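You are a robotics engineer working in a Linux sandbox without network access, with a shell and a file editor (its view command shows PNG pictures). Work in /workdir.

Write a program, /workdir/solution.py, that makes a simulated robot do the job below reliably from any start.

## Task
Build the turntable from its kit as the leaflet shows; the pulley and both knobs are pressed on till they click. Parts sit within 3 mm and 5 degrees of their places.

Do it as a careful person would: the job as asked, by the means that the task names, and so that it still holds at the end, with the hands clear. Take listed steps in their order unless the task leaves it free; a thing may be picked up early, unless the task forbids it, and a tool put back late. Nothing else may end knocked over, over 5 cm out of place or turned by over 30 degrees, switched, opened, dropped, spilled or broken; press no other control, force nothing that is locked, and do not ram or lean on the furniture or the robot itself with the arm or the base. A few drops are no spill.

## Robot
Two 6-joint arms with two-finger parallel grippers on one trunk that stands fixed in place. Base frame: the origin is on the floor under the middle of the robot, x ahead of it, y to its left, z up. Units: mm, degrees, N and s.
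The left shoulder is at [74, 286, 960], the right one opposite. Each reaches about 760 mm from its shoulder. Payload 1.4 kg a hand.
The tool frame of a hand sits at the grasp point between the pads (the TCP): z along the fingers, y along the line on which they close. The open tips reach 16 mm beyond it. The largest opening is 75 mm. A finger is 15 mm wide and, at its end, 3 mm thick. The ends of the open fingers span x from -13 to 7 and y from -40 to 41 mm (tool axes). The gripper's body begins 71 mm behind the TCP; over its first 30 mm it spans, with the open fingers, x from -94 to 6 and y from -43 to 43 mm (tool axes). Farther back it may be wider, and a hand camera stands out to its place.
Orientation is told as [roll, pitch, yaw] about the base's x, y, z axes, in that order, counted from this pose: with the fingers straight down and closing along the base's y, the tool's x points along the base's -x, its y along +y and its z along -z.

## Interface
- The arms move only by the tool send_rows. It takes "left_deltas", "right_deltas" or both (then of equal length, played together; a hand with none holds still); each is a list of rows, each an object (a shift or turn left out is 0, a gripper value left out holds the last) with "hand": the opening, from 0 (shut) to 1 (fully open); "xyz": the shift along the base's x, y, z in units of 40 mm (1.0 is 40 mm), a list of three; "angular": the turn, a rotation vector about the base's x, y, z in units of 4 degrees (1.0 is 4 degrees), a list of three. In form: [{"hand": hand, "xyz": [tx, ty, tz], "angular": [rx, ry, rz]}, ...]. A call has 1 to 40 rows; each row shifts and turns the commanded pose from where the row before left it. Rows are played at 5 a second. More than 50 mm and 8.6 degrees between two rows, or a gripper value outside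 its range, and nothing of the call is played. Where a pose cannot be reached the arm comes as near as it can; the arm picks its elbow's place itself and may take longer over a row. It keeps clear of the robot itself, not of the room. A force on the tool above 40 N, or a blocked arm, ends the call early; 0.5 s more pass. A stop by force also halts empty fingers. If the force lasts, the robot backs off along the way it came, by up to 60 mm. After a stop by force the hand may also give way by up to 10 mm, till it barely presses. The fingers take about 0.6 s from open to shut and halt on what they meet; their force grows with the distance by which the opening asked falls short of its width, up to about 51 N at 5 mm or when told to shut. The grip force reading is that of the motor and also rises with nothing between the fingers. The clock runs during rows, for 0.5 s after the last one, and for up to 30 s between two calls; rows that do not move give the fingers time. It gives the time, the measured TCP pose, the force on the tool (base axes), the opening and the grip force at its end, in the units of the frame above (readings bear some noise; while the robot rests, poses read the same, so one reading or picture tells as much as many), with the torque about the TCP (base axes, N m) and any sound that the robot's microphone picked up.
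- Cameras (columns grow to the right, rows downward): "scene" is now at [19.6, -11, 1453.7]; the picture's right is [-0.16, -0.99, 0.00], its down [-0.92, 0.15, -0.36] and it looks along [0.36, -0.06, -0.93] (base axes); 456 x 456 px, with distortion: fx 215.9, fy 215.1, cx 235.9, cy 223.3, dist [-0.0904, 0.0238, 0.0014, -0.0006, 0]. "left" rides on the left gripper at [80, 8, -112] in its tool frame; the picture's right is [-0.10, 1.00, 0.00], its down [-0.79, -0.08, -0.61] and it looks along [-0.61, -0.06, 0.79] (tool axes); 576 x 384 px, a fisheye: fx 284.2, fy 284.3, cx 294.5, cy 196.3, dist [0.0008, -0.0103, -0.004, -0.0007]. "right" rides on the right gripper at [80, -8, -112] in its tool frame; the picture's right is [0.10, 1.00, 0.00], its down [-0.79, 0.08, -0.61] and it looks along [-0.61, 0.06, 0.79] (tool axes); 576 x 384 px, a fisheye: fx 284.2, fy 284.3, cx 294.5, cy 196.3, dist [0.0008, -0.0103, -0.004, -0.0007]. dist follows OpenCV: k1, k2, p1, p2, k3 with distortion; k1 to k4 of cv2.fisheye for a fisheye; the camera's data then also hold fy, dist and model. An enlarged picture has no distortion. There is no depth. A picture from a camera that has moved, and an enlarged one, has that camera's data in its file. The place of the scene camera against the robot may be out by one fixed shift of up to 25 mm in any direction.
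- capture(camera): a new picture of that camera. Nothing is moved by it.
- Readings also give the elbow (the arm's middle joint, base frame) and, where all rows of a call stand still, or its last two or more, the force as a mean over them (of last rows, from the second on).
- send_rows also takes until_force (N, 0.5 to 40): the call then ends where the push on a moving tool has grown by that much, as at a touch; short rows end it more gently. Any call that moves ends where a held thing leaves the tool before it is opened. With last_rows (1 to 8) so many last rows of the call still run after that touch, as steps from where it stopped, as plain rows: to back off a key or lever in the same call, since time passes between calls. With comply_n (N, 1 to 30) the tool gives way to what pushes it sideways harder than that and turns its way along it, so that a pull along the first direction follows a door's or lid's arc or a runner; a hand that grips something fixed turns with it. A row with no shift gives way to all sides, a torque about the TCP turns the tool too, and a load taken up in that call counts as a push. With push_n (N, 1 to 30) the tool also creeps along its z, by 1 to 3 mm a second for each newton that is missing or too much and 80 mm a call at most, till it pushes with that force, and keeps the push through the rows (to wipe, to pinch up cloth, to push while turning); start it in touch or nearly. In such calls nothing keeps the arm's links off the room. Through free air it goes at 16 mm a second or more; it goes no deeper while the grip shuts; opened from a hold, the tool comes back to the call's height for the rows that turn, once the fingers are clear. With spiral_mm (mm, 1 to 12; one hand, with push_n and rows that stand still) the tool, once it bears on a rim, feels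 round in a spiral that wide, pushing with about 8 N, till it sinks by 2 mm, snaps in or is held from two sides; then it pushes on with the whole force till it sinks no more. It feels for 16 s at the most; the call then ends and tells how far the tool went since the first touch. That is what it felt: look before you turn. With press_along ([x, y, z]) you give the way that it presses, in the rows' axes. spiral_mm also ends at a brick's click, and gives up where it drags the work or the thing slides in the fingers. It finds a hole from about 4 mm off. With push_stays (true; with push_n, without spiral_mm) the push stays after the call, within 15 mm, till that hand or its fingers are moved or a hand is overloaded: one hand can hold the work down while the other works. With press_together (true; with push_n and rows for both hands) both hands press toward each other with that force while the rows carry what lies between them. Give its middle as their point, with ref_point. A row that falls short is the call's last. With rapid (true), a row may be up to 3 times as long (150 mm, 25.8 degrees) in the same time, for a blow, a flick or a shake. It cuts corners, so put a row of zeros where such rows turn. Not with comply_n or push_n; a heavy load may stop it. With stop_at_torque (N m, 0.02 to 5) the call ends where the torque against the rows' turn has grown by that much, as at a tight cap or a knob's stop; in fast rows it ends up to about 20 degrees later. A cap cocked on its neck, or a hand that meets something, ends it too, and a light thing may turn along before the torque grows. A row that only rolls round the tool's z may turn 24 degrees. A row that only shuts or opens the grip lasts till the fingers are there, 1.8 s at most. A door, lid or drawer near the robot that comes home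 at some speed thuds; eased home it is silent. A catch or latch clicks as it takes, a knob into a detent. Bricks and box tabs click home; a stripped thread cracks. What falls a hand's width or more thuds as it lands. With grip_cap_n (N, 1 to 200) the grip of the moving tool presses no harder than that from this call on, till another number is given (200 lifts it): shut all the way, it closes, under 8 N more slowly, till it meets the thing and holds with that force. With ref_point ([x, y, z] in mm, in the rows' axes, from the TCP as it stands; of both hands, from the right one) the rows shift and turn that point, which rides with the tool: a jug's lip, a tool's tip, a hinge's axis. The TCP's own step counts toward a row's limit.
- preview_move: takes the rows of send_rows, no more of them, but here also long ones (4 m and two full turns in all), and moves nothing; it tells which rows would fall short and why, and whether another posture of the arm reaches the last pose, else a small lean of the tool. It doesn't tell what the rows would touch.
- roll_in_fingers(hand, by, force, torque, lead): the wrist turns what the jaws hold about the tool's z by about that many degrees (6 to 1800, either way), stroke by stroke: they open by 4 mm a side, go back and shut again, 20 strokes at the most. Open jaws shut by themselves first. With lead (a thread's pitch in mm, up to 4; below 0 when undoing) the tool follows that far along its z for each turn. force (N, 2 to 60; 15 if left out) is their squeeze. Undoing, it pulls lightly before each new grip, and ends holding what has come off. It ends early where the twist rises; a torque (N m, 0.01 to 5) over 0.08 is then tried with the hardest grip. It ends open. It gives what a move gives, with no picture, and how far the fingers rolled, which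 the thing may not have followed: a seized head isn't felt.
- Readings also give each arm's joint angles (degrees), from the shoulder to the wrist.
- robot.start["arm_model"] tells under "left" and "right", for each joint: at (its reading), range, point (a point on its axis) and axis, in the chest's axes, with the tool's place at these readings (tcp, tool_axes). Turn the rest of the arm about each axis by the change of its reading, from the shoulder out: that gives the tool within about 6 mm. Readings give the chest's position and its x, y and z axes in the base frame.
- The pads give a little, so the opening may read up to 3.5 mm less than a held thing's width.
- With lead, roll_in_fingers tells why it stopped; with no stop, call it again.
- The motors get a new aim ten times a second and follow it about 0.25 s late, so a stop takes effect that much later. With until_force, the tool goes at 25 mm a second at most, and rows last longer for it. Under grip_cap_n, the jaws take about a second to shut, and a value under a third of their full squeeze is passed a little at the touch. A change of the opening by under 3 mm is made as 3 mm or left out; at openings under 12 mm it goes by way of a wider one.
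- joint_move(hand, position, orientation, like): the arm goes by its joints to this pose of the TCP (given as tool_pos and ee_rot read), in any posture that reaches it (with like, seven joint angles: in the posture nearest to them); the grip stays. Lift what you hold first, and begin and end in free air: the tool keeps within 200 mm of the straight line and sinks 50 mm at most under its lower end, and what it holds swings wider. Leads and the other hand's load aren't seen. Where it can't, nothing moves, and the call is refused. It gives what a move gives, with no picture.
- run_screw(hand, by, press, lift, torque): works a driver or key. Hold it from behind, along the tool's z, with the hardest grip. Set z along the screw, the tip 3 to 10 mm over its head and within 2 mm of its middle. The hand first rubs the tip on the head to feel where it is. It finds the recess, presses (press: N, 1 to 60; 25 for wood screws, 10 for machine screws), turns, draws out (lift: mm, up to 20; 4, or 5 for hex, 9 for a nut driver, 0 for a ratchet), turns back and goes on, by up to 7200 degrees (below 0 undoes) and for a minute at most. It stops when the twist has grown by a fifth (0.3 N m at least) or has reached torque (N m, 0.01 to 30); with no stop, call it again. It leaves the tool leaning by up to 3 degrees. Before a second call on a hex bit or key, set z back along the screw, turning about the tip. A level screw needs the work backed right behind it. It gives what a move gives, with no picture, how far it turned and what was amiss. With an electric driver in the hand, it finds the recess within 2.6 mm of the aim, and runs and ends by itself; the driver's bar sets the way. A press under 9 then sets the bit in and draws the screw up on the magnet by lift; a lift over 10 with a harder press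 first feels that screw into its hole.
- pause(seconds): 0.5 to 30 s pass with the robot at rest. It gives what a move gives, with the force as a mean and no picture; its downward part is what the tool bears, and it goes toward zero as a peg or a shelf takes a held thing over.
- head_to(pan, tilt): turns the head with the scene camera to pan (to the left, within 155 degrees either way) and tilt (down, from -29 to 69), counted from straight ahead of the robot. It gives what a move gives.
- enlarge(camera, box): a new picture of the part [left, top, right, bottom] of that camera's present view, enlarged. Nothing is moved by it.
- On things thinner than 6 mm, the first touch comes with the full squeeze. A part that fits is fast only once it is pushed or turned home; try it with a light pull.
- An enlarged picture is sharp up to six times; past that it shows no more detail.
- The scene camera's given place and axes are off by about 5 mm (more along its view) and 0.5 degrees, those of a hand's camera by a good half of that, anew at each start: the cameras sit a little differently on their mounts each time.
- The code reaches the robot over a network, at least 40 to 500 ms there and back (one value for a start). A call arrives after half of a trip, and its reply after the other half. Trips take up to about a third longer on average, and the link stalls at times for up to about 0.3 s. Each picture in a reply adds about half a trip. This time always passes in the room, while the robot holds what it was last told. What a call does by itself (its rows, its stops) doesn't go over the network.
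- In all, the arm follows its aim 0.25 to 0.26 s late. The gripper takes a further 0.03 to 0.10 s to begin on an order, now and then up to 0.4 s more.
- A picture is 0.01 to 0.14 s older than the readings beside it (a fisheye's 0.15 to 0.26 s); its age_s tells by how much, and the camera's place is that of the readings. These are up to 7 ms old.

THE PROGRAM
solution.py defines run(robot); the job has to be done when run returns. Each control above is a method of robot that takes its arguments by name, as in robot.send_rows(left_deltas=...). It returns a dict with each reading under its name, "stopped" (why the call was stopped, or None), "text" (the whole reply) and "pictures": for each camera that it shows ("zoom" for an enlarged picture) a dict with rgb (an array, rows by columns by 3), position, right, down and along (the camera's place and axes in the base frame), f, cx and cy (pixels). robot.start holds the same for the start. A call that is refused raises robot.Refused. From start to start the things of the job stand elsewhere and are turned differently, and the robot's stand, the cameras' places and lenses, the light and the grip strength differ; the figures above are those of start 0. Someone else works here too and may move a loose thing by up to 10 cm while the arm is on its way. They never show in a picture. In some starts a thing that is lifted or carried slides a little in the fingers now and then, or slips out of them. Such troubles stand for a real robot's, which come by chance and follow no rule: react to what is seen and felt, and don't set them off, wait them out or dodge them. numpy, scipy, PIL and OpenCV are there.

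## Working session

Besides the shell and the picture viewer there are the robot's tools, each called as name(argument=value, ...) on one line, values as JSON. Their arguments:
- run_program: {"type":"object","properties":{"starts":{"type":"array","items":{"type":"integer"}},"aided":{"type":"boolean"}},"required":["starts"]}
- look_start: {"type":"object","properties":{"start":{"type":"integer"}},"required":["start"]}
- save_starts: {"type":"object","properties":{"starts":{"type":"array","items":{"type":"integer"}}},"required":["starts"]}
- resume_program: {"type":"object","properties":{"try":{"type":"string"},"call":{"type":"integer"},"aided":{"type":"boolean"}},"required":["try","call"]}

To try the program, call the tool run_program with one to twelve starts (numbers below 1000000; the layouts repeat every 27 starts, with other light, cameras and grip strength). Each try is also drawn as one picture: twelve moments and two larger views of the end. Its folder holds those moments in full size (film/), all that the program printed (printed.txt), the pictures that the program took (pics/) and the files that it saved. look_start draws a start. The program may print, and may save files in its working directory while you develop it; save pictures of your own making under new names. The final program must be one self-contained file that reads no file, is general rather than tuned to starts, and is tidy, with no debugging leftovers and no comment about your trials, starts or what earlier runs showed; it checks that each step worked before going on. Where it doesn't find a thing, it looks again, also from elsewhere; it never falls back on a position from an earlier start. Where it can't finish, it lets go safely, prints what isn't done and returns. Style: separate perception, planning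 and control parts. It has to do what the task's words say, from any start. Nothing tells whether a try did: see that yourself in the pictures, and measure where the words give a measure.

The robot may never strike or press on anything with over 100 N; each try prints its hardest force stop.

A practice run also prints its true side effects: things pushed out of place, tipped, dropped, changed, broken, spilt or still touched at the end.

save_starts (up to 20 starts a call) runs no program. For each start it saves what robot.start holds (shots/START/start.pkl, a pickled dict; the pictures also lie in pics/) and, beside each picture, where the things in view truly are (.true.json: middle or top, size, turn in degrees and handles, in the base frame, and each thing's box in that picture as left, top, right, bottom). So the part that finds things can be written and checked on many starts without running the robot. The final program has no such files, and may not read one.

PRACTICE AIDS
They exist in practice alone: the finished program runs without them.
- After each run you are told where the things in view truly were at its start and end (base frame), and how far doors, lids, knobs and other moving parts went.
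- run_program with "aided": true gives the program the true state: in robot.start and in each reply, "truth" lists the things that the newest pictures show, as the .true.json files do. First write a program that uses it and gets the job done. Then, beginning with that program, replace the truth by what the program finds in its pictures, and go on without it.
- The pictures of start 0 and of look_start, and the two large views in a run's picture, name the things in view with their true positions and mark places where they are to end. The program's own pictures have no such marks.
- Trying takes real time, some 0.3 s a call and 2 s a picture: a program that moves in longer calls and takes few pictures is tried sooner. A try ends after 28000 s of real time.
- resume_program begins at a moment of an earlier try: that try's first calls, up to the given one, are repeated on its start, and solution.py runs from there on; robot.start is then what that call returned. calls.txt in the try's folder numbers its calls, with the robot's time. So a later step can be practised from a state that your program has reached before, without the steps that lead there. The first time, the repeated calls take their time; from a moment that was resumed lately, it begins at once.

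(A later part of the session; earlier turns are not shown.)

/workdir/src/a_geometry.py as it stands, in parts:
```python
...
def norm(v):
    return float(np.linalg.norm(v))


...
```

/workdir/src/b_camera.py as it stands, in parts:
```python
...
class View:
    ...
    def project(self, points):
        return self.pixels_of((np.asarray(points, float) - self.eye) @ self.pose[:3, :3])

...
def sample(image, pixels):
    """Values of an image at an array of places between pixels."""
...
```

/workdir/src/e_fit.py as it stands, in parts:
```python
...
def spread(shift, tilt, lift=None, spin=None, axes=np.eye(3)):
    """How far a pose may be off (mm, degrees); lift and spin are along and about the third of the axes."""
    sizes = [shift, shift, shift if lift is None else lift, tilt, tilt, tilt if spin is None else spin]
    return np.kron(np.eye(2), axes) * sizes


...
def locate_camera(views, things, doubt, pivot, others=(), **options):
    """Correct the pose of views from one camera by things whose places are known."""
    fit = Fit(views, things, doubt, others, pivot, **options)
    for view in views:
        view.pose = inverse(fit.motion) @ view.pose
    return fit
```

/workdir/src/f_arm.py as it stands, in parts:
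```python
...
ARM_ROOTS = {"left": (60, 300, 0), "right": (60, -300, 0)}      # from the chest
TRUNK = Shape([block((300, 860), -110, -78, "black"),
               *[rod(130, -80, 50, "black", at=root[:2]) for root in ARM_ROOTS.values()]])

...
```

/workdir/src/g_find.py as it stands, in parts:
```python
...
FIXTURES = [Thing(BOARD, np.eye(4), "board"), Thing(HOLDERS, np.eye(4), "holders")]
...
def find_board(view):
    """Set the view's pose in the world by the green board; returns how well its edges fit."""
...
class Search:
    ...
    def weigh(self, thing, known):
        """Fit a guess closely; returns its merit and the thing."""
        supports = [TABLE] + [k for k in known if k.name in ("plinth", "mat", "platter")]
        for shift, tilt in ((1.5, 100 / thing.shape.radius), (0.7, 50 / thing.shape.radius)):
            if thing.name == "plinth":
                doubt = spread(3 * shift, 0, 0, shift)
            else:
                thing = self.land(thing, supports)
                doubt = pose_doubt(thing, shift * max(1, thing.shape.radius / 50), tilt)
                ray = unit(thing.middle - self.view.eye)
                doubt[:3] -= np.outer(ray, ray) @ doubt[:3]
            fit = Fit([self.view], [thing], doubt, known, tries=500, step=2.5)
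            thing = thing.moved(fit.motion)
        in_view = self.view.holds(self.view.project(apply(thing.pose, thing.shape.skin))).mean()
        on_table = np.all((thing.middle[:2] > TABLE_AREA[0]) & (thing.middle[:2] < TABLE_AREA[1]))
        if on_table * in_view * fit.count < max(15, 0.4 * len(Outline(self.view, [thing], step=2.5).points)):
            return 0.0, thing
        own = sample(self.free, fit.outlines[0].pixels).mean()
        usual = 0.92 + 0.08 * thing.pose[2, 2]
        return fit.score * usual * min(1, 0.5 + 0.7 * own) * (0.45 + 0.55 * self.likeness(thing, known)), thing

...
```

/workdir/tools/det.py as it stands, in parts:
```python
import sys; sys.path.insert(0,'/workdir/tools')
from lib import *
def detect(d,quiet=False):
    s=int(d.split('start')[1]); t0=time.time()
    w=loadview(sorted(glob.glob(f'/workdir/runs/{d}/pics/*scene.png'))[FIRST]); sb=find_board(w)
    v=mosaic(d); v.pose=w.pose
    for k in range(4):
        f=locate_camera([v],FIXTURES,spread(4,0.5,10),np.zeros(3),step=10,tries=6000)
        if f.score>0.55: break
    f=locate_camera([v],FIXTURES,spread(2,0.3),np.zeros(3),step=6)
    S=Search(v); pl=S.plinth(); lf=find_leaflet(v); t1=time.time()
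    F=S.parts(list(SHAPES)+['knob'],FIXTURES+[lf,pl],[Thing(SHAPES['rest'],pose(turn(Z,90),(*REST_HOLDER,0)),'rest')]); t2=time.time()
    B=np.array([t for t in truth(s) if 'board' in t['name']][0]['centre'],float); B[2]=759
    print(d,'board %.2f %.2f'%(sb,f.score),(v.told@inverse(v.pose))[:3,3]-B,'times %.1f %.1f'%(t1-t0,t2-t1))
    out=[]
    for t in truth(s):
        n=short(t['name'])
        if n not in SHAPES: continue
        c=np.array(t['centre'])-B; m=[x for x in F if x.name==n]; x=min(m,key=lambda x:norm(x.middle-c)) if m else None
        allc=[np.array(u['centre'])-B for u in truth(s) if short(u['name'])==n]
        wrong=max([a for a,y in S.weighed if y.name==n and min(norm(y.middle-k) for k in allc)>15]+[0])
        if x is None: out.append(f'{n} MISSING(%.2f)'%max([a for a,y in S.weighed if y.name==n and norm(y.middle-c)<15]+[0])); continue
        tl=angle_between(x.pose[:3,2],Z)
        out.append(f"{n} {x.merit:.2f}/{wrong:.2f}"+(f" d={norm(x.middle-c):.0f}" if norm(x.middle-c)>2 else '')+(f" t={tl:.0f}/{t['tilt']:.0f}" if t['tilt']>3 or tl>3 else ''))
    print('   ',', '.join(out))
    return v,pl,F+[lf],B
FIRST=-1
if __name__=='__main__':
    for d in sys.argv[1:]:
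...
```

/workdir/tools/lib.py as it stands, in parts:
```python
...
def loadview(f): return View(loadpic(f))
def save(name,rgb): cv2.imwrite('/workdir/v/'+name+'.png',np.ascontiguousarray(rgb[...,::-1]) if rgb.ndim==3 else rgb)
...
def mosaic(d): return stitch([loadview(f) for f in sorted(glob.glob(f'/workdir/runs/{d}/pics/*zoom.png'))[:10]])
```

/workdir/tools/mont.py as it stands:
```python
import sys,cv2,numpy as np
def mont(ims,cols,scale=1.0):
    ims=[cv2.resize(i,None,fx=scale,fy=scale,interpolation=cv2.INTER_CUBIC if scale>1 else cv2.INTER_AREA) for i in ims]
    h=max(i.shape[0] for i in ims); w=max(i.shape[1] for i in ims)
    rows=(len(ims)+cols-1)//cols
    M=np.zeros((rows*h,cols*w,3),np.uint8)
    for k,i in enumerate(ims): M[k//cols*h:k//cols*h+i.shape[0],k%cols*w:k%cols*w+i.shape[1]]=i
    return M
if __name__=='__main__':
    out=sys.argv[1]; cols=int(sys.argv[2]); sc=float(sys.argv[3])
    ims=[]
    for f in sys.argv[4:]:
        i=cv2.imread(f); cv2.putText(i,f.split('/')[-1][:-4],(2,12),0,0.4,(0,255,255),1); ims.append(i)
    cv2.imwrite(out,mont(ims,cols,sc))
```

run_program(starts=[0,2,4,6,8,9,11,12,14,16,17,19])

```text
start 0: the program ran to its end; ended at 12 s after 14 calls; force stops 0; side effects: none; picture: runs/010_start0/film.png
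truly, at the start (base frame, mm): turntable plinth middle [415.0, -50.0, 797.0], turned -90.0 degrees; brass bearing middle [266.0, -79.0, 774.0], turned 109.0 degrees; steel spindle middle [363.0, -488.0, 793.0], turned -41.0 degrees; spoked platter middle [345.0, 250.0, 766.0], turned -90.0 degrees; cork mat middle [597.0, 272.0, 766.0], turned -176.0 degrees; record weight middle [303.0, -277.0, 772.0], turned 92.0 degrees; blue motor middle [593.0, -129.0, 782.0], turned 33.0 degrees; idler wheel middle [470.0, -474.0, 764.0], turned 28.0 degrees; arm pillar middle [358.0, -238.0, 796.0], turned 12.0 degrees; arm rest middle [450.0, -320.0, 793.0], turned -90.0 degrees; tone arm middle [536.0, -353.0, 771.0], turned 0.0 degrees; counterweight ring middle [591.0, -256.0, 766.0], turned 155.0 degrees; brass pulley middle [409.0, -369.0, 767.0], turned -46.0 degrees; cream knob middle [251.0, -184.0, 767.0], turned -123.0 degrees; cream knob middle [488.0, -344.0, 767.0], turned -62.0 degrees; turntable kit board middle [435.0, -50.0, 766.0], turned -90.0 degrees
truly, at the end (base frame, mm): turntable plinth middle [415.0, -50.0, 797.0], turned -90.0 degrees; brass bearing middle [266.0, -79.0, 774.0], turned 109.0 degrees; steel spindle middle [363.0, -488.0, 793.0], turned -41.0 degrees; spoked platter middle [345.0, 250.0, 766.0], turned -90.0 degrees; cork mat middle [597.0, 272.0, 766.0], turned -176.0 degrees; record weight middle [303.0, -277.0, 772.0], turned 92.0 degrees; blue motor middle [593.0, -129.0, 782.0], turned 33.0 degrees; idler wheel middle [470.0, -474.0, 764.0], turned 28.0 degrees; arm pillar middle [358.0, -238.0, 796.0], turned 12.0 degrees; arm rest middle [450.0, -320.0, 793.0], turned -90.0 degrees; tone arm middle [536.0, -353.0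, 771.0], turned 0.0 degrees; counterweight ring middle [591.0, -256.0, 766.0], turned 155.0 degrees; brass pulley middle [409.0, -369.0, 767.0], turned -46.0 degrees; cream knob middle [251.0, -184.0, 767.0], turned -123.0 degrees; cream knob middle [488.0, -344.0, 767.0], turned -62.0 degrees

start 2: the program ran to its end; ended at 14 s after 14 calls; force stops 0; side effects: none; picture: runs/010_start2/film.png
truly, at the start (base frame, mm): turntable plinth middle [465.0, 50.0, 797.0], turned -90.0 degrees; brass bearing middle [402.0, -203.0, 774.0], turned 15.0 degrees; steel spindle middle [463.0, -299.0, 793.0], turned -109.0 degrees; spoked platter middle [395.0, 350.0, 766.0], turned -90.0 degrees; cork mat middle [659.0, 337.0, 766.0], turned -89.0 degrees; record weight middle [298.0, -227.0, 772.0], turned 69.0 degrees; blue motor middle [462.0, -237.0, 782.0], turned -81.0 degrees; idler wheel middle [364.0, -369.0, 764.0], turned -49.0 degrees; arm pillar middle [635.0, 22.0, 796.0], turned 153.0 degrees; arm rest middle [500.0, -220.0, 793.0], turned -90.0 degrees; tone arm middle [586.0, -253.0, 771.0], turned 0.0 degrees; counterweight ring middle [306.0, -88.0, 766.0], turned -76.0 degrees; brass pulley middle [299.0, -157.0, 767.0], turned -52.0 degrees; cream knob middle [573.0, -411.0, 762.0], turned -166.0 degrees; cream knob middle [377.0, -129.0, 767.0], turned -161.0 degrees; turntable kit board middle [485.0, 50.0, 766.0], turned -90.0 degrees
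truly, at the end (base frame, mm): turntable plinth middle [465.0, 50.0, 797.0], turned -90.0 degrees; brass bearing middle [402.0, -203.0, 774.0], turned 15.0 degrees; steel spindle middle [463.0, -299.0, 793.0], turned -109.0 degrees; spoked platter middle [395.0, 350.0, 766.0], turned -90.0 degrees; cork mat middle [659.0, 337.0, 766.0], turned -89.0 degrees; record weight middle [298.0, -227.0, 772.0], turned 69.0 degrees; blue motor middle [462.0, -237.0, 782.0], turned -81.0 degrees; idler wheel middle [364.0, -369.0, 764.0], turned -49.0 degrees; arm pillar middle [635.0, 22.0, 796.0], turned 153.0 degrees; arm rest middle [500.0, -220.0, 793.0], turned -90.0 degrees; tone arm middle [586.0, -253.0, 771.0], turned 0.0 degrees; counterweight ring middle [306.0, -88.0, 766.0], turned -76.0 degrees; brass pulley middle [299.0, -157.0, 767.0], turned -52.0 degrees; cream knob middle [573.0, -411.0, 762.0], turned -166.0 degrees; cream knob middle [377.0, -129.0, 767.0], turned -161.0 degrees

start 4: the program ran to its end; ended at 14 s after 14 calls; force stops 0; side effects: none; picture: runs/010_start4/film.png
truly, at the start (base frame, mm): turntable plinth middle [520.0, 10.0, 797.0], turned 80.0 degrees; brass bearing middle [356.0, -356.0, 774.0], turned 1.0 degrees; steel spindle middle [290.0, -378.0, 784.0], turned -150.0 degrees; spoked platter middle [439.0, 341.0, 766.0], turned -143.0 degrees; cork mat middle [671.0, 293.0, 766.0], turned 90.0 degrees; record weight middle [354.0, -417.0, 772.0], turned -10.0 degrees; blue motor middle [429.0, -345.0, 782.0], turned -64.0 degrees; idler wheel middle [650.0, -348.0, 764.0], turned 132.0 degrees; arm pillar middle [643.0, -198.0, 796.0], turned -115.0 degrees; arm rest middle [500.0, -270.0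, 793.0], turned -90.0 degrees; tone arm middle [586.0, -303.0, 771.0], turned 0.0 degrees; counterweight ring middle [504.0, -317.0, 766.0], turned 22.0 degrees; brass pulley middle [303.0, -129.0, 767.0], turned -14.0 degrees; cream knob middle [387.0, -260.0, 767.0], turned 11.0 degrees; cream knob middle [286.0, -273.0, 763.0], turned 172.0 degrees; turntable kit board middle [485.0, 0.0, 766.0], turned -90.0 degrees
truly, at the end (base frame, mm): turntable plinth middle [520.0, 10.0, 797.0], turned 80.0 degrees; brass bearing middle [356.0, -356.0, 774.0], turned 1.0 degrees; steel spindle middle [290.0, -378.0, 784.0], turned -150.0 degrees; spoked platter middle [439.0, 341.0, 766.0], turned -143.0 degrees; cork mat middle [671.0, 293.0, 766.0], turned 90.0 degrees; record weight middle [354.0, -417.0, 772.0], turned -10.0 degrees; blue motor middle [429.0, -345.0, 782.0], turned -64.0 degrees; idler wheel middle [650.0, -348.0, 764.0], turned 132.0 degrees; arm pillar middle [643.0, -198.0, 796.0], turned -115.0 degrees; arm rest middle [500.0, -270.0, 793.0], turned -90.0 degrees; tone arm middle [586.0, -303.0, 771.0], turned 0.0 degrees; counterweight ring middle [504.0, -317.0, 766.0], turned 22.0 degrees; brass pulley middle [303.0, -129.0, 767.0], turned -14.0 degrees; cream knob middle [387.0, -260.0, 767.0], turned 11.0 degrees; cream knob middle [286.0, -273.0, 763.0], turned 172.0 degrees

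start 6: the program ran to its end; ended at 11 s after 14 calls; force stops 0; side effects: none; picture: runs/010_start6/film.png
truly, at the start (base frame, mm): turntable plinth middle [465.0, 0.0, 797.0], turned -90.0 degrees; brass bearing middle [444.0, -399.0, 774.0], turned 147.0 degrees; steel spindle middle [638.0, -291.0, 793.0], turned 0.0 degrees; spoked platter middle [395.0, 300.0, 766.0], turned -90.0 degrees; cork mat middle [619.0, 358.0, 766.0], turned -158.0 degrees; record weight middle [375.0, -447.0, 770.0], turned 3.0 degrees; blue motor middle [307.0, -71.0, 782.0], turned 27.0 degrees; idler wheel middle [302.0, -428.0, 764.0], turned -6.0 degrees; arm pillar middle [650.0, 28.0, 796.0], turned -117.0 degrees; arm rest middle [500.0, -270.0, 793.0], turned -90.0 degrees; tone arm middle [586.0, -303.0, 771.0], turned 0.0 degrees; counterweight ring middle [551.0, -447.0, 763.0], turned 35.0 degrees; brass pulley middle [451.0, -297.0, 767.0], turned 179.0 degrees; cream knob middle [300.0, -143.0, 767.0], turned 157.0 degrees; cream knob middle [337.0, -300.0, 767.0], turned 84.0 degrees; turntable kit board middle [485.0, 0.0, 766.0], turned -90.0 degrees
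truly, at the end (base frame, mm): turntable plinth middle [465.0, 0.0, 797.0], turned -90.0 degrees; brass bearing middle [444.0, -399.0, 774.0], turned 147.0 degrees; steel spindle middle [638.0, -291.0, 793.0], turned 0.0 degrees; spoked platter middle [395.0, 300.0, 766.0], turned -90.0 degrees; cork mat middle [619.0, 358.0, 766.0], turned -158.0 degrees; record weight middle [375.0, -447.0, 770.0], turned 3.0 degrees; blue motor middle [307.0, -71.0, 782.0], turned 27.0 degrees; idler wheel middle [302.0, -428.0, 764.0], turned -6.0 degrees; arm pillar middle [650.0, 28.0, 796.0], turned -117.0 degrees; arm rest middle [500.0, -270.0, 793.0], turned -90.0 degrees; tone arm middle [586.0, -303.0, 771.0], turned 0.0 degrees; counterweight ring middle [551.0, -447.0, 763.0], turned 35.0 degrees; brass pulley middle [451.0, -297.0, 767.0], turned 179.0 degrees; cream knob middle [300.0, -143.0, 767.0], turned 157.0 degrees; cream knob middle [337.0, -300.0, 767.0], turned 84.0 degrees

start 8: the program ran to its end; ended at 15 s after 14 calls; force stops 0; side effects: none; picture: runs/010_start8/film.png
truly, at the start (base frame, mm): turntable plinth middle [539.0, -116.0, 797.0], turned 174.0 degrees; brass bearing middle [436.0, -302.0, 774.0], turned -90.0 degrees; steel spindle middle [499.0, -424.0, 793.0], turned 108.0 degrees; spoked platter middle [449.0, 244.0, 766.0], turned -89.0 degrees; cork mat middle [675.0, 195.0, 766.0], turned 76.0 degrees; record weight middle [419.0, -499.0, 772.0], turned 19.0 degrees; blue motor middle [348.0, -412.0, 782.0], turned 82.0 degrees; idler wheel middle [576.0, -532.0, 764.0], turned 85.0 degrees; arm pillar middle [686.0, -278.0, 796.0], turned -71.0 degrees; arm rest middle [550.0, -370.0, 793.0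], turned -90.0 degrees; tone arm middle [636.0, -403.0, 771.0], turned 0.0 degrees; counterweight ring middle [462.0, -378.0, 766.0], turned 88.0 degrees; brass pulley middle [346.0, -227.0, 767.0], turned 80.0 degrees; cream knob middle [572.0, -416.0, 767.0], turned -145.0 degrees; cream knob middle [712.0, -443.0, 767.0], turned 52.0 degrees; turntable kit board middle [535.0, -100.0, 766.0], turned -90.0 degrees
truly, at the end (base frame, mm): turntable plinth middle [539.0, -116.0, 797.0], turned 174.0 degrees; brass bearing middle [436.0, -302.0, 774.0], turned -90.0 degrees; steel spindle middle [499.0, -424.0, 793.0], turned 108.0 degrees; spoked platter middle [449.0, 244.0, 766.0], turned -89.0 degrees; cork mat middle [675.0, 195.0, 766.0], turned 76.0 degrees; record weight middle [419.0, -499.0, 772.0], turned 19.0 degrees; blue motor middle [348.0, -412.0, 782.0], turned 82.0 degrees; idler wheel middle [576.0, -532.0, 764.0], turned 85.0 degrees; arm pillar middle [686.0, -278.0, 796.0], turned -71.0 degrees; arm rest middle [550.0, -370.0, 793.0], turned -90.0 degrees; tone arm middle [636.0, -403.0, 771.0], turned 0.0 degrees; counterweight ring middle [462.0, -378.0, 766.0], turned 88.0 degrees; brass pulley middle [346.0, -227.0, 767.0], turned 80.0 degrees; cream knob middle [572.0, -416.0, 767.0], turned -145.0 degrees; cream knob middle [712.0, -443.0, 767.0], turned 52.0 degrees

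start 9: the program ran to its end; ended at 55 s after 204 calls; force stops 0; side effects: none; picture: runs/010_start9/film.png
truly, at the start (base frame, mm): turntable plinth middle [415.0, 100.0, 797.0], turned -90.0 degrees; brass bearing middle [506.0, -137.0, 774.0], turned -156.0 degrees; steel spindle middle [351.0, -279.0, 793.0], turned 88.0 degrees; spoked platter middle [337.0, 373.0, 766.0], turned 10.0 degrees; cork mat middle [564.0, 453.0, 766.0], turned -41.0 degrees; record weight middle [264.0, -257.0, 772.0], turned -125.0 degrees; blue motor middle [318.0, -121.0, 782.0], turned -25.0 degrees; idler wheel middle [265.0, 11.0, 764.0], turned -3.0 degrees; arm pillar middle [599.0, 158.0, 796.0], turned -47.0 degrees; arm rest middle [450.0, -170.0, 793.0], turned -90.0 degrees; tone arm middle [579.0, -38.0, 771.0], turned -6.0 degrees; counterweight ring middle [265.0, -114.0, 766.0], turned -173.0 degrees; brass pulley middle [525.0, -359.0, 758.0], turned -165.0 degrees; cream knob middle [517.0, -263.0, 767.0], turned -68.0 degrees; cream knob middle [417.0, -323.0, 767.0], turned 112.0 degrees; turntable kit board middle [435.0, 100.0, 766.0], turned -90.0 degrees
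truly, at the end (base frame, mm): turntable plinth middle [415.0, 100.0, 797.0], turned -90.0 degrees; brass bearing middle [506.0, -137.0, 774.0], turned -156.0 degrees; steel spindle middle [351.0, -279.0, 793.0], turned 88.0 degrees; spoked platter middle [337.0, 373.0, 766.0], turned 10.0 degrees; cork mat middle [564.0, 453.0, 766.0], turned -41.0 degrees; record weight middle [264.0, -257.0, 772.0], turned -125.0 degrees; blue motor middle [318.0, -121.0, 782.0], turned -25.0 degrees; idler wheel middle [265.0, 11.0, 764.0], turned -3.0 degrees; arm pillar middle [599.0, 158.0, 796.0], turned -47.0 degrees; arm rest middle [450.0, -170.0, 793.0], turned -90.0 degrees; tone arm middle [579.0, -38.0, 771.0], turned -6.0 degrees; counterweight ring middle [265.0, -114.0, 766.0], turned -173.0 degrees; brass pulley middle [525.0, -359.0, 758.0], turned -165.0 degrees; cream knob middle [517.0, -263.0, 767.0], turned -68.0 degrees; cream knob middle [417.0, -323.0, 767.0], turned 112.0 degrees

start 11: the program ran to its end; ended at 10 s after 14 calls; force stops 0; side effects: none; picture: runs/010_start11/film.png
truly, at the start (base frame, mm): turntable plinth middle [415.0, -100.0, 797.0], turned -90.0 degrees; brass bearing middle [254.0, 8.0, 774.0], turned -135.0 degrees; steel spindle middle [453.0, -545.0, 784.0], turned -114.0 degrees; spoked platter middle [345.0, 200.0, 766.0], turned -90.0 degrees; cork mat middle [609.0, 246.0, 766.0], turned -95.0 degrees; record weight middle [274.0, -497.0, 772.0], turned 74.0 degrees; blue motor middle [267.0, -193.0, 782.0], turned 166.0 degrees; idler wheel middle [329.0, -303.0, 764.0], turned -81.0 degrees; arm pillar middle [302.0, -429.0, 796.0], turned -28.0 degrees; arm rest middle [450.0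, -370.0, 793.0], turned -90.0 degrees; tone arm middle [536.0, -403.0, 771.0], turned 0.0 degrees; counterweight ring middle [566.0, -267.0, 766.0], turned 11.0 degrees; brass pulley middle [390.0, -327.0, 767.0], turned 158.0 degrees; cream knob middle [257.0, -281.0, 767.0], turned -175.0 degrees; cream knob middle [541.0, -558.0, 762.0], turned 158.0 degrees; turntable kit board middle [435.0, -100.0, 766.0], turned -90.0 degrees
truly, at the end (base frame, mm): turntable plinth middle [415.0, -100.0, 797.0], turned -90.0 degrees; brass bearing middle [254.0, 8.0, 774.0], turned -135.0 degrees; steel spindle middle [453.0, -545.0, 784.0], turned -114.0 degrees; spoked platter middle [345.0, 200.0, 766.0], turned -90.0 degrees; cork mat middle [609.0, 246.0, 766.0], turned -95.0 degrees; record weight middle [274.0, -497.0, 772.0], turned 74.0 degrees; blue motor middle [267.0, -193.0, 782.0], turned 166.0 degrees; idler wheel middle [329.0, -303.0, 764.0], turned -81.0 degrees; arm pillar middle [302.0, -429.0, 796.0], turned -28.0 degrees; arm rest middle [450.0, -370.0, 793.0], turned -90.0 degrees; tone arm middle [536.0, -403.0, 771.0], turned 0.0 degrees; counterweight ring middle [566.0, -267.0, 766.0], turned 11.0 degrees; brass pulley middle [390.0, -327.0, 767.0], turned 158.0 degrees; cream knob middle [257.0, -281.0, 767.0], turned -175.0 degrees; cream knob middle [541.0, -558.0, 762.0], turned 158.0 degrees

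start 12: the program ran to its end; ended at 10 s after 14 calls; force stops 0; side effects: none; picture: runs/010_start12/film.png
truly, at the start (base frame, mm): turntable plinth middle [483.0, -33.0, 797.0], turned -163.0 degrees; brass bearing middle [400.0, -225.0, 774.0], turned 121.0 degrees; steel spindle middle [321.0, -489.0, 793.0], turned -174.0 degrees; spoked platter middle [398.0, 292.0, 766.0], turned 68.0 degrees; cork mat middle [642.0, 319.0, 766.0], turned -133.0 degrees; record weight middle [360.0, -414.0, 772.0], turned 70.0 degrees; blue motor middle [307.0, -252.0, 782.0], turned -97.0 degrees; idler wheel middle [291.0, -424.0, 763.0], turned 2.0 degrees; arm pillar middle [661.0, -389.0, 796.0], turned -176.0 degrees; arm rest middle [500.0, -320.0, 793.0], turned -90.0 degrees; tone arm middle [586.0, -353.0, 771.0], turned 0.0 degrees; counterweight ring middle [523.0, -446.0, 766.0], turned 132.0 degrees; cream knob middle [445.0, -500.0, 762.0], turned -155.0 degrees; cream knob middle [454.0, -291.0, 767.0], turned -110.0 degrees; turntable kit board middle [485.0, -50.0, 766.0], turned -90.0 degrees
truly, at the end (base frame, mm): turntable plinth middle [483.0, -33.0, 797.0], turned -163.0 degrees; brass bearing middle [400.0, -225.0, 774.0], turned 121.0 degrees; steel spindle middle [321.0, -489.0, 793.0], turned -174.0 degrees; spoked platter middle [398.0, 292.0, 766.0], turned 68.0 degrees; cork mat middle [642.0, 319.0, 766.0], turned -133.0 degrees; record weight middle [360.0, -414.0, 772.0], turned 70.0 degrees; blue motor middle [307.0, -252.0, 782.0], turned -97.0 degrees; idler wheel middle [291.0, -424.0, 763.0], turned 2.0 degrees; arm pillar middle [661.0, -389.0, 796.0], turned -176.0 degrees; arm rest middle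 [500.0, -320.0, 793.0], turned -90.0 degrees; tone arm middle [586.0, -353.0, 771.0], turned 0.0 degrees; counterweight ring middle [523.0, -446.0, 766.0], turned 132.0 degrees; cream knob middle [445.0, -500.0, 762.0], turned -155.0 degrees; cream knob middle [454.0, -291.0, 767.0], turned -110.0 degrees

start 14: the program ran to its end; ended at 11 s after 14 calls; force stops 0; side effects: none; picture: runs/010_start14/film.png
truly, at the start (base frame, mm): turntable plinth middle [533.0, 43.0, 797.0], turned 100.0 degrees; brass bearing middle [436.0, -231.0, 774.0], turned -67.0 degrees; steel spindle middle [348.0, -65.0, 793.0], turned -52.0 degrees; spoked platter middle [419.0, 424.0, 766.0], turned -153.0 degrees; cork mat middle [648.0, 345.0, 766.0], turned -163.0 degrees; record weight middle [319.0, -316.0, 772.0], turned -150.0 degrees; blue motor middle [301.0, 22.0, 782.0], turned 148.0 degrees; idler wheel middle [300.0, -146.0, 764.0], turned 99.0 degrees; arm pillar middle [659.0, -296.0, 796.0], turned -178.0 degrees; arm rest middle [500.0, -220.0, 793.0], turned -90.0 degrees; tone arm middle [586.0, -253.0, 771.0], turned 0.0 degrees; counterweight ring middle [364.0, -255.0, 766.0], turned -10.0 degrees; brass pulley middle [331.0, -25.0, 767.0], turned -91.0 degrees; cream knob middle [459.0, -398.0, 763.0], turned -151.0 degrees; cream knob middle [660.0, -236.0, 767.0], turned -96.0 degrees; turntable kit board middle [485.0, 50.0, 766.0], turned -90.0 degrees
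truly, at the end (base frame, mm): turntable plinth middle [533.0, 43.0, 797.0], turned 100.0 degrees; brass bearing middle [436.0, -231.0, 774.0], turned -67.0 degrees; steel spindle middle [348.0, -65.0, 793.0], turned -52.0 degrees; spoked platter middle [419.0, 424.0, 766.0], turned -153.0 degrees; cork mat middle [648.0, 345.0, 766.0], turned -163.0 degrees; record weight middle [319.0, -316.0, 772.0], turned -150.0 degrees; blue motor middle [301.0, 22.0, 782.0], turned 148.0 degrees; idler wheel middle [300.0, -146.0, 764.0], turned 99.0 degrees; arm pillar middle [659.0, -296.0, 796.0], turned -178.0 degrees; arm rest middle [500.0, -220.0, 793.0], turned -90.0 degrees; tone arm middle [586.0, -253.0, 771.0], turned 0.0 degrees; counterweight ring middle [364.0, -255.0, 766.0], turned -10.0 degrees; brass pulley middle [331.0, -25.0, 767.0], turned -91.0 degrees; cream knob middle [459.0, -398.0, 763.0], turned -151.0 degrees; cream knob middle [660.0, -236.0, 767.0], turned -96.0 degrees

start 16: the program ran to its end; ended at 11 s after 14 calls; force stops 0; side effects: none; picture: runs/010_start16/film.png
truly, at the start (base frame, mm): turntable plinth middle [415.0, 50.0, 797.0], turned -90.0 degrees; brass bearing middle [342.0, -149.0, 774.0], turned -36.0 degrees; steel spindle middle [283.0, -275.0, 793.0], turned 140.0 degrees; spoked platter middle [345.0, 350.0, 766.0], turned -90.0 degrees; cork mat middle [578.0, 371.0, 766.0], turned -106.0 degrees; record weight middle [440.0, -312.0, 772.0], turned 76.0 degrees; blue motor middle [253.0, -44.0, 782.0], turned 108.0 degrees; idler wheel middle [384.0, -246.0, 764.0], turned 90.0 degrees; arm pillar middle [472.0, -177.0, 796.0], turned 87.0 degrees; arm rest middle [450.0,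 -220.0, 793.0], turned -90.0 degrees; tone arm middle [536.0, -253.0, 771.0], turned 0.0 degrees; counterweight ring middle [586.0, -306.0, 766.0], turned 100.0 degrees; brass pulley middle [590.0, -260.0, 767.0], turned -25.0 degrees; cream knob middle [314.0, -409.0, 762.0], turned 174.0 degrees; cream knob middle [593.0, -188.0, 767.0], turned -164.0 degrees; turntable kit board middle [435.0, 50.0, 766.0], turned -90.0 degrees
truly, at the end (base frame, mm): turntable plinth middle [415.0, 50.0, 797.0], turned -90.0 degrees; brass bearing middle [342.0, -149.0, 774.0], turned -36.0 degrees; steel spindle middle [283.0, -275.0, 793.0], turned 140.0 degrees; spoked platter middle [345.0, 350.0, 766.0], turned -90.0 degrees; cork mat middle [578.0, 371.0, 766.0], turned -106.0 degrees; record weight middle [440.0, -312.0, 772.0], turned 76.0 degrees; blue motor middle [253.0, -44.0, 782.0], turned 108.0 degrees; idler wheel middle [384.0, -246.0, 764.0], turned 90.0 degrees; arm pillar middle [472.0, -177.0, 796.0], turned 87.0 degrees; arm rest middle [450.0, -220.0, 793.0], turned -90.0 degrees; tone arm middle [536.0, -253.0, 771.0], turned 0.0 degrees; counterweight ring middle [586.0, -306.0, 766.0], turned 100.0 degrees; brass pulley middle [590.0, -260.0, 767.0], turned -25.0 degrees; cream knob middle [314.0, -409.0, 762.0], turned 174.0 degrees; cream knob middle [593.0, -188.0, 767.0], turned -164.0 degrees

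start 17: the program ran to its end; ended at 12 s after 14 calls; force stops 0; side effects: none; picture: runs/010_start17/film.png
truly, at the start (base frame, mm): turntable plinth middle [495.0, 82.0, 797.0], turned 84.0 degrees; brass bearing middle [497.0, -231.0, 774.0], turned -132.0 degrees; steel spindle middle [581.0, -265.0, 793.0], turned 88.0 degrees; spoked platter middle [443.0, 408.0, 766.0], turned 172.0 degrees; cork mat middle [704.0, 400.0, 766.0], turned -176.0 degrees; record weight middle [367.0, -359.0, 772.0], turned -54.0 degrees; blue motor middle [673.0, -85.0, 782.0], turned -56.0 degrees; idler wheel middle [648.0, -394.0, 763.0], turned 81.0 degrees; arm pillar middle [395.0, -266.0, 796.0], turned 54.0 degrees; arm rest middle [550.0, -220.0, 793.0], turned -90.0 degrees; tone arm middle [636.0, -253.0, 771.0], turned 0.0 degrees; counterweight ring middle [358.0, -133.0, 766.0], turned 50.0 degrees; brass pulley middle [454.0, -162.0, 767.0], turned 103.0 degrees; cream knob middle [444.0, -354.0, 767.0], turned 37.0 degrees; cream knob middle [501.0, -285.0, 767.0], turned -30.0 degrees; turntable kit board middle [535.0, 50.0, 766.0], turned -90.0 degrees
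truly, at the end (base frame, mm): turntable plinth middle [495.0, 82.0, 797.0], turned 84.0 degrees; brass bearing middle [497.0, -231.0, 774.0], turned -132.0 degrees; steel spindle middle [581.0, -265.0, 793.0], turned 88.0 degrees; spoked platter middle [443.0, 408.0, 766.0], turned 172.0 degrees; cork mat middle [704.0, 400.0, 766.0], turned -176.0 degrees; record weight middle [367.0, -359.0, 772.0], turned -54.0 degrees; blue motor middle [673.0, -85.0, 782.0], turned -56.0 degrees; idler wheel middle [648.0, -394.0, 763.0], turned 81.0 degrees; arm pillar middle [395.0, -266.0, 796.0], turned 54.0 degrees; arm rest middle [550.0, -220.0, 793.0], turned -90.0 degrees; tone arm middle [636.0, -253.0, 771.0], turned 0.0 degrees; counterweight ring middle [358.0, -133.0, 766.0], turned 50.0 degrees; brass pulley middle [454.0, -162.0, 767.0], turned 103.0 degrees; cream knob middle [444.0, -354.0, 767.0], turned 37.0 degrees; cream knob middle [501.0, -285.0, 767.0], turned -30.0 degrees

start 19: the program ran to its end; ended at 14 s after 14 calls; force stops 0; side effects: none; picture: runs/010_start19/film.png
truly, at the start (base frame, mm): turntable plinth middle [411.0, -40.0, 797.0], turned -90.0 degrees; brass bearing middle [246.0, -213.0, 774.0], turned 9.0 degrees; steel spindle middle [588.0, -383.0, 793.0], turned -50.0 degrees; spoked platter middle [340.0, 240.0, 766.0], turned 20.0 degrees; cork mat middle [573.0, 292.0, 766.0], turned -103.0 degrees; record weight middle [362.0, -399.0, 772.0], turned 119.0 degrees; blue motor middle [533.0, -527.0, 766.0], turned -9.0 degrees; idler wheel middle [588.0, -303.0, 764.0], turned 77.0 degrees; arm pillar middle [561.0, 29.0, 796.0], turned -97.0 degrees; arm rest middle [444.0, -311.0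, 793.0], turned -90.0 degrees; tone arm middle [530.0, -344.0, 771.0], turned 0.0 degrees; counterweight ring middle [295.0, -419.0, 766.0], turned 155.0 degrees; brass pulley middle [584.0, -136.0, 767.0], turned 97.0 degrees; cream knob middle [323.0, -473.0, 767.0], turned 35.0 degrees; cream knob middle [578.0, -196.0, 767.0], turned 18.0 degrees; turntable kit board middle [431.0, -41.0, 766.0], turned -90.0 degrees
truly, at the end (base frame, mm): turntable plinth middle [411.0, -40.0, 797.0], turned -90.0 degrees; brass bearing middle [246.0, -213.0, 774.0], turned 9.0 degrees; steel spindle middle [588.0, -383.0, 793.0], turned -50.0 degrees; spoked platter middle [340.0, 240.0, 766.0], turned 20.0 degrees; cork mat middle [573.0, 292.0, 766.0], turned -103.0 degrees; record weight middle [362.0, -399.0, 772.0], turned 119.0 degrees; blue motor middle [533.0, -527.0, 766.0], turned -9.0 degrees; idler wheel middle [588.0, -303.0, 764.0], turned 77.0 degrees; arm pillar middle [561.0, 29.0, 796.0], turned -97.0 degrees; arm rest middle [444.0, -311.0, 793.0], turned -90.0 degrees; tone arm middle [530.0, -344.0, 771.0], turned 0.0 degrees; counterweight ring middle [295.0, -419.0, 766.0], turned 155.0 degrees; cream knob middle [323.0, -473.0, 767.0], turned 35.0 degrees; cream knob middle [578.0, -196.0, 767.0], turned 18.0 degrees
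```

```bash
cd /workdir
grep -v '^ *$' runs/010_start9/printed.txt | cut -c1-170; python3 - <<'E'
s=open('src/g_find.py').read()
s=s.replace('''        own = sample(self.free, fit.outlines[0].pixels).mean()
''','''        if thing.name == "plinth":
            return fit.score, thing
        own = sample(self.free, fit.outlines[0].pixels).mean()
''')
open('src/g_find.py','w').write(s)
s=open('tools/det.py').read()
s=s.replace('''        out.append(f"{n} {x.merit''','''        if x.merit-wrong<0.15 or x.merit<0.58 or norm(x.middle-c)>3.5 or abs(tl-t['tilt'])>8: out.append(f"{n} {x.merit''')
s=s.replace("'times %.1f %.1f'%(t1-t0,t2-t1))","'t %.0f %.0f'%(t1-t0,t2-t1),end=' ')").replace("[:3,3]-B,","[:3,3].round()-B,")
open('tools/det.py','w').write(s)
E
cat > tools/detall.sh <<'E'
export OMP_NUM_THREADS=1 OPENBLAS_NUM_THREADS=1
cd /workdir; ls runs | grep -E "${1:-^(006|010)_}" | xargs -P2 -n1 sh -c 'python3 tools/det.py $0 2>&1 | tr "\n" " " | tr -s " "; echo'
E
sh tools/detall.sh
```

```text
 5.2 [184.0, 540.8, 993.4] [0.2, 0.2, 0.0] F [0.6, 0.9, 0.3] gap 75.0 0.1 
 10.6 [184.3, -542.6, 994.9] [-0.3, 0.4, 0.1] F [-0.2, 0.2, -0.9] gap 75.0 0.1 
0.3999780942178863
0 0 780 160 [ 70.   0. 905.] row 3 (row 3: the arm would meet the robot's body; short by 11.0 mm and 0.0 degrees; no clear posture reaches the last pose from h
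0 25 780 300 [166.   0. 855.] row 3 (row 3: the arm would meet the robot's body; short by 11.0 mm and 0.0 degrees; no clear posture reaches the last pose from h
0 25 830 170 [ 36.   0. 905.] row 3 (row 3: the arm would meet the robot's body; short by 11.0 mm and 0.0 degrees; no clear posture reaches the last pose from h
0 45 780 320 [168.   0. 805.] row 3 (row 3: the arm would meet the robot's body; short by 5.0 mm and 0.0 degrees; no clear posture reaches the last pose from he
-150 0 780 160 [  70. -150.  905.] row 3 (row 3: the arm would meet the robot's body; short by 14.0 mm and 0.0 degrees; no clear posture reaches the last pose from h
-150 25 780 300 [ 166. -150.  855.] row 3 (row 3: the arm would meet the robot's body; short by 10.0 mm and 0.0 degrees; no clear posture reaches the last pose from h
-150 25 830 180 [  46. -150.  905.] row 3 (row 3: the arm would meet the robot's body; short by 4.0 mm and 0.0 degrees; no clear posture reaches the last pose from he
-150 45 780 320 [ 168. -150.  805.] row 3 (row 3: the arm would meet the robot's body; short by 4.0 mm and 0.0 degrees; no clear posture reaches the last pose from he
-300 0 780 200 [ 110. -300.  905.] row 3 (row 3: the arm would meet the robot's body; short by 3.0 mm and 0.0 degrees; no clear posture reaches the last pose from he
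-300 25 780 300 [ 166. -300.  855.] row 3 (row 3: the arm would meet the robot's body; short by 7.0 mm and 0.0 degrees; no clear posture reaches the last pose from he
-300 25 830 240 [ 106. -300.  905.] row 3 (row 3: the arm would meet the robot's body; short by 6.0 mm and 0.0 degrees; no clear posture reaches the last pose from he
-300 45 780 310 [ 158. -300.  805.] row 3 (row 3: the arm would meet the robot's body; short by 11.0 mm and 0.0 degrees; no clear posture reaches the last pose from h
-450 0 780 160 [  70. -450.  905.] row 3 (row 3: the arm would meet the robot's body; short by 11.0 mm and 0.0 degrees; no clear posture reaches the last pose from h
-450 25 780 190 [  56. -450.  855.] row 3 (row 3: the arm would meet the robot's body; short by 14.0 mm and 0.0 degrees; no clear posture reaches the last pose from h
-450 25 830 170 [  36. -450.  905.] row 3 (row 3: the arm would meet the robot's body; short by 11.0 mm and 0.0 degrees; no clear posture reaches the last pose from h
-450 45 780 220 [  68. -450.  805.] row 3 (row 3: the arm would meet the robot's body; short by 4.0 mm and 0.0 degrees; no clear posture reaches the last pose from he
 plinth 0.87 006_start10 board 0.38 0.65 [ -1. 4. -10.] t 3 14 pulley 0.63/0.31 t=9/0, knob 0.66/0.61 
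 plinth 0.39 006_start1 board 0.36 0.64 [ -8. 0. -12.] t 4 16 spindle 0.66/0.54 
 plinth 0.85 006_start13 board 0.42 0.66 [ 9. -6. -2.] t 3 19 spindle 0.52/0.66 t=105/104 
 plinth 0.78 006_start18 board 0.32 0.64 [ 7. 6. -9.] t 3 17 spindle 0.65/0.39 d=12, ring 0.65/0.57 
 plinth 0.82 006_start20 board 0.37 0.64 [ -5. -7. -15.] t 4 14 spindle 0.67/0.65, ring 0.67/0.67 d=182 t=28/37, pulley 0.58/0.49 t=86/88, knob 0.80/0.45 d=2 t=21/31 
 plinth 0.79 006_start3 board 0.36 0.64 [ 3. 2. -11.] t 3 10 ring 0.63/0.56 t=89/90 
 plinth 0.79 006_start21 board 0.29 0.59 [ 5. -11. -9.] t 4 33 spindle 0.54/0.46 t=101/104 
 plinth 0.74 006_start7 board 0.35 0.59 [13. 9. -4.] t 3 15 spindle 0.67/0.67 d=4, knob 0.74/0.62 d=305, knob 0.74/0.62 d=2 
 plinth 0.83 010_start0 board 0.39 0.66 [-8. 9. -6.] t 3 12 knob 0.82/0.47 d=286 
 plinth 0.82 010_start11 board 0.42 0.67 [ 15. 0. -15.] t 4 15 spindle 0.72/0.49 d=12, knob 0.48/0.47 t=85/86 
 plinth 0.83 010_start12 board 0.37 0.64 [ 9. -1. -19.] t 4 28 pillar 0.54/0.55, rest 0.58/0.00, ring 0.68/0.59 
 plinth 0.8 010_start14 board 0.34 0.60 [ -1. -4. -17.] t 3 21 motor 0.53/0.31, pillar 0.56/0.44, ring 0.63/0.66 d=5 t=30/0, knob 0.74/0.64 t=31/33, knob 0.65/0.64 
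 plinth 0.82 010_start16 board 0.40 0.65 [15. -9. -9.] t 4 14 motor 0.55/0.31, pulley 0.64/0.40 t=10/0, knob 0.59/0.45 t=85/86 
 plinth 0.85 010_start17 board 0.40 0.65 [13. 1. -1.] t 3 14 knob 0.78/0.79, knob 0.73/0.79 
 plinth 0.81 010_start19 board 0.37 0.64 [ 17. -16. -4.] t 3 15 spindle 0.62/0.51 d=3, ring 0.65/0.59 d=2, pulley 0.70/0.30 t=10/0 
 plinth 0.79 010_start2 board 0.38 0.64 [16. 0. 0.] t 4 18 pillar MISSING(0.00), ring 0.70/0.55 t=5/0, knob 0.55/0.58 t=84/86 
 plinth 0.78 010_start4 board 0.35 0.62 [-10. -13. 3.] t 3 13 pillar 0.54/0.41, ring 0.56/0.52 t=179/0 
 plinth 0.83 010_start6 board 0.35 0.63 [ 3. -5. -9.] t 3 21 motor 0.56/0.32, pillar MISSING(0.00), ring 0.69/0.63 t=32/32 
 plinth 0.79 010_start8 board 0.37 0.62 [ 5. 10. -14.] t 2 15 pillar 0.54/0.47, knob 0.58/0.51, knob 0.53/0.51 
 plinth 0.86 010_start9 board 0.40 0.65 [16. 4. -4.] t 3 13 pillar MISSING(0.00), knob 0.75/0.83, knob 0.76/0.83 
```

```bash
cd /workdir && sed -i 's/block((300, 860), -110, -78, "black")/block((316, 830), -300, -75, "black")/; s/rod(130, -80, 50,/rod(90, -80, 50,/' src/f_arm.py && cat > /tmp/a.py <<'E'
import sys; sys.path.insert(0,'/workdir/tools')
from lib import *
ims=[]
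def prep(d):
    f=f'/tmp/pose_{d}.pkl'; v=mosaic(d)
    if os.path.exists(f): v.pose=pickle.load(open(f,'rb')); return v
    w=loadview(sorted(glob.glob(f'/workdir/runs/{d}/pics/*scene.png'))[-1]); find_board(w); v.pose=w.pose
    for k in range(4):
        if locate_camera([v],FIXTURES,spread(4,0.5,10),np.zeros(3),step=10,tries=6000).score>.55: break
    locate_camera([v],FIXTURES,spread(2,0.3),np.zeros(3),step=6); pickle.dump(v.pose,open(f,'wb')); return v
if __name__=='__main__':
  for d in sys.argv[1:]:
    v=prep(d); s=int(d.split('start')[1]); L,B=pickle.load(open(f'layouts/{s}.pkl','rb'))
    im=cv2.imread(f'v/det{s}.png')[...,::-1].copy()
    for n,p in L: cv2.putText(im,n,tuple(v.project(p[:3,3]).astype(int)+(15,30)),0,.8,(255,255,0),2)
    ims.append(im[:,500:])
  save('m',mont(ims,2,0.72))
E
cp /tmp/a.py tools/prep.py; python3 /tmp/a.py 010_start9 010_start0 006_start1 006_start7
```

```text
(no output)
```

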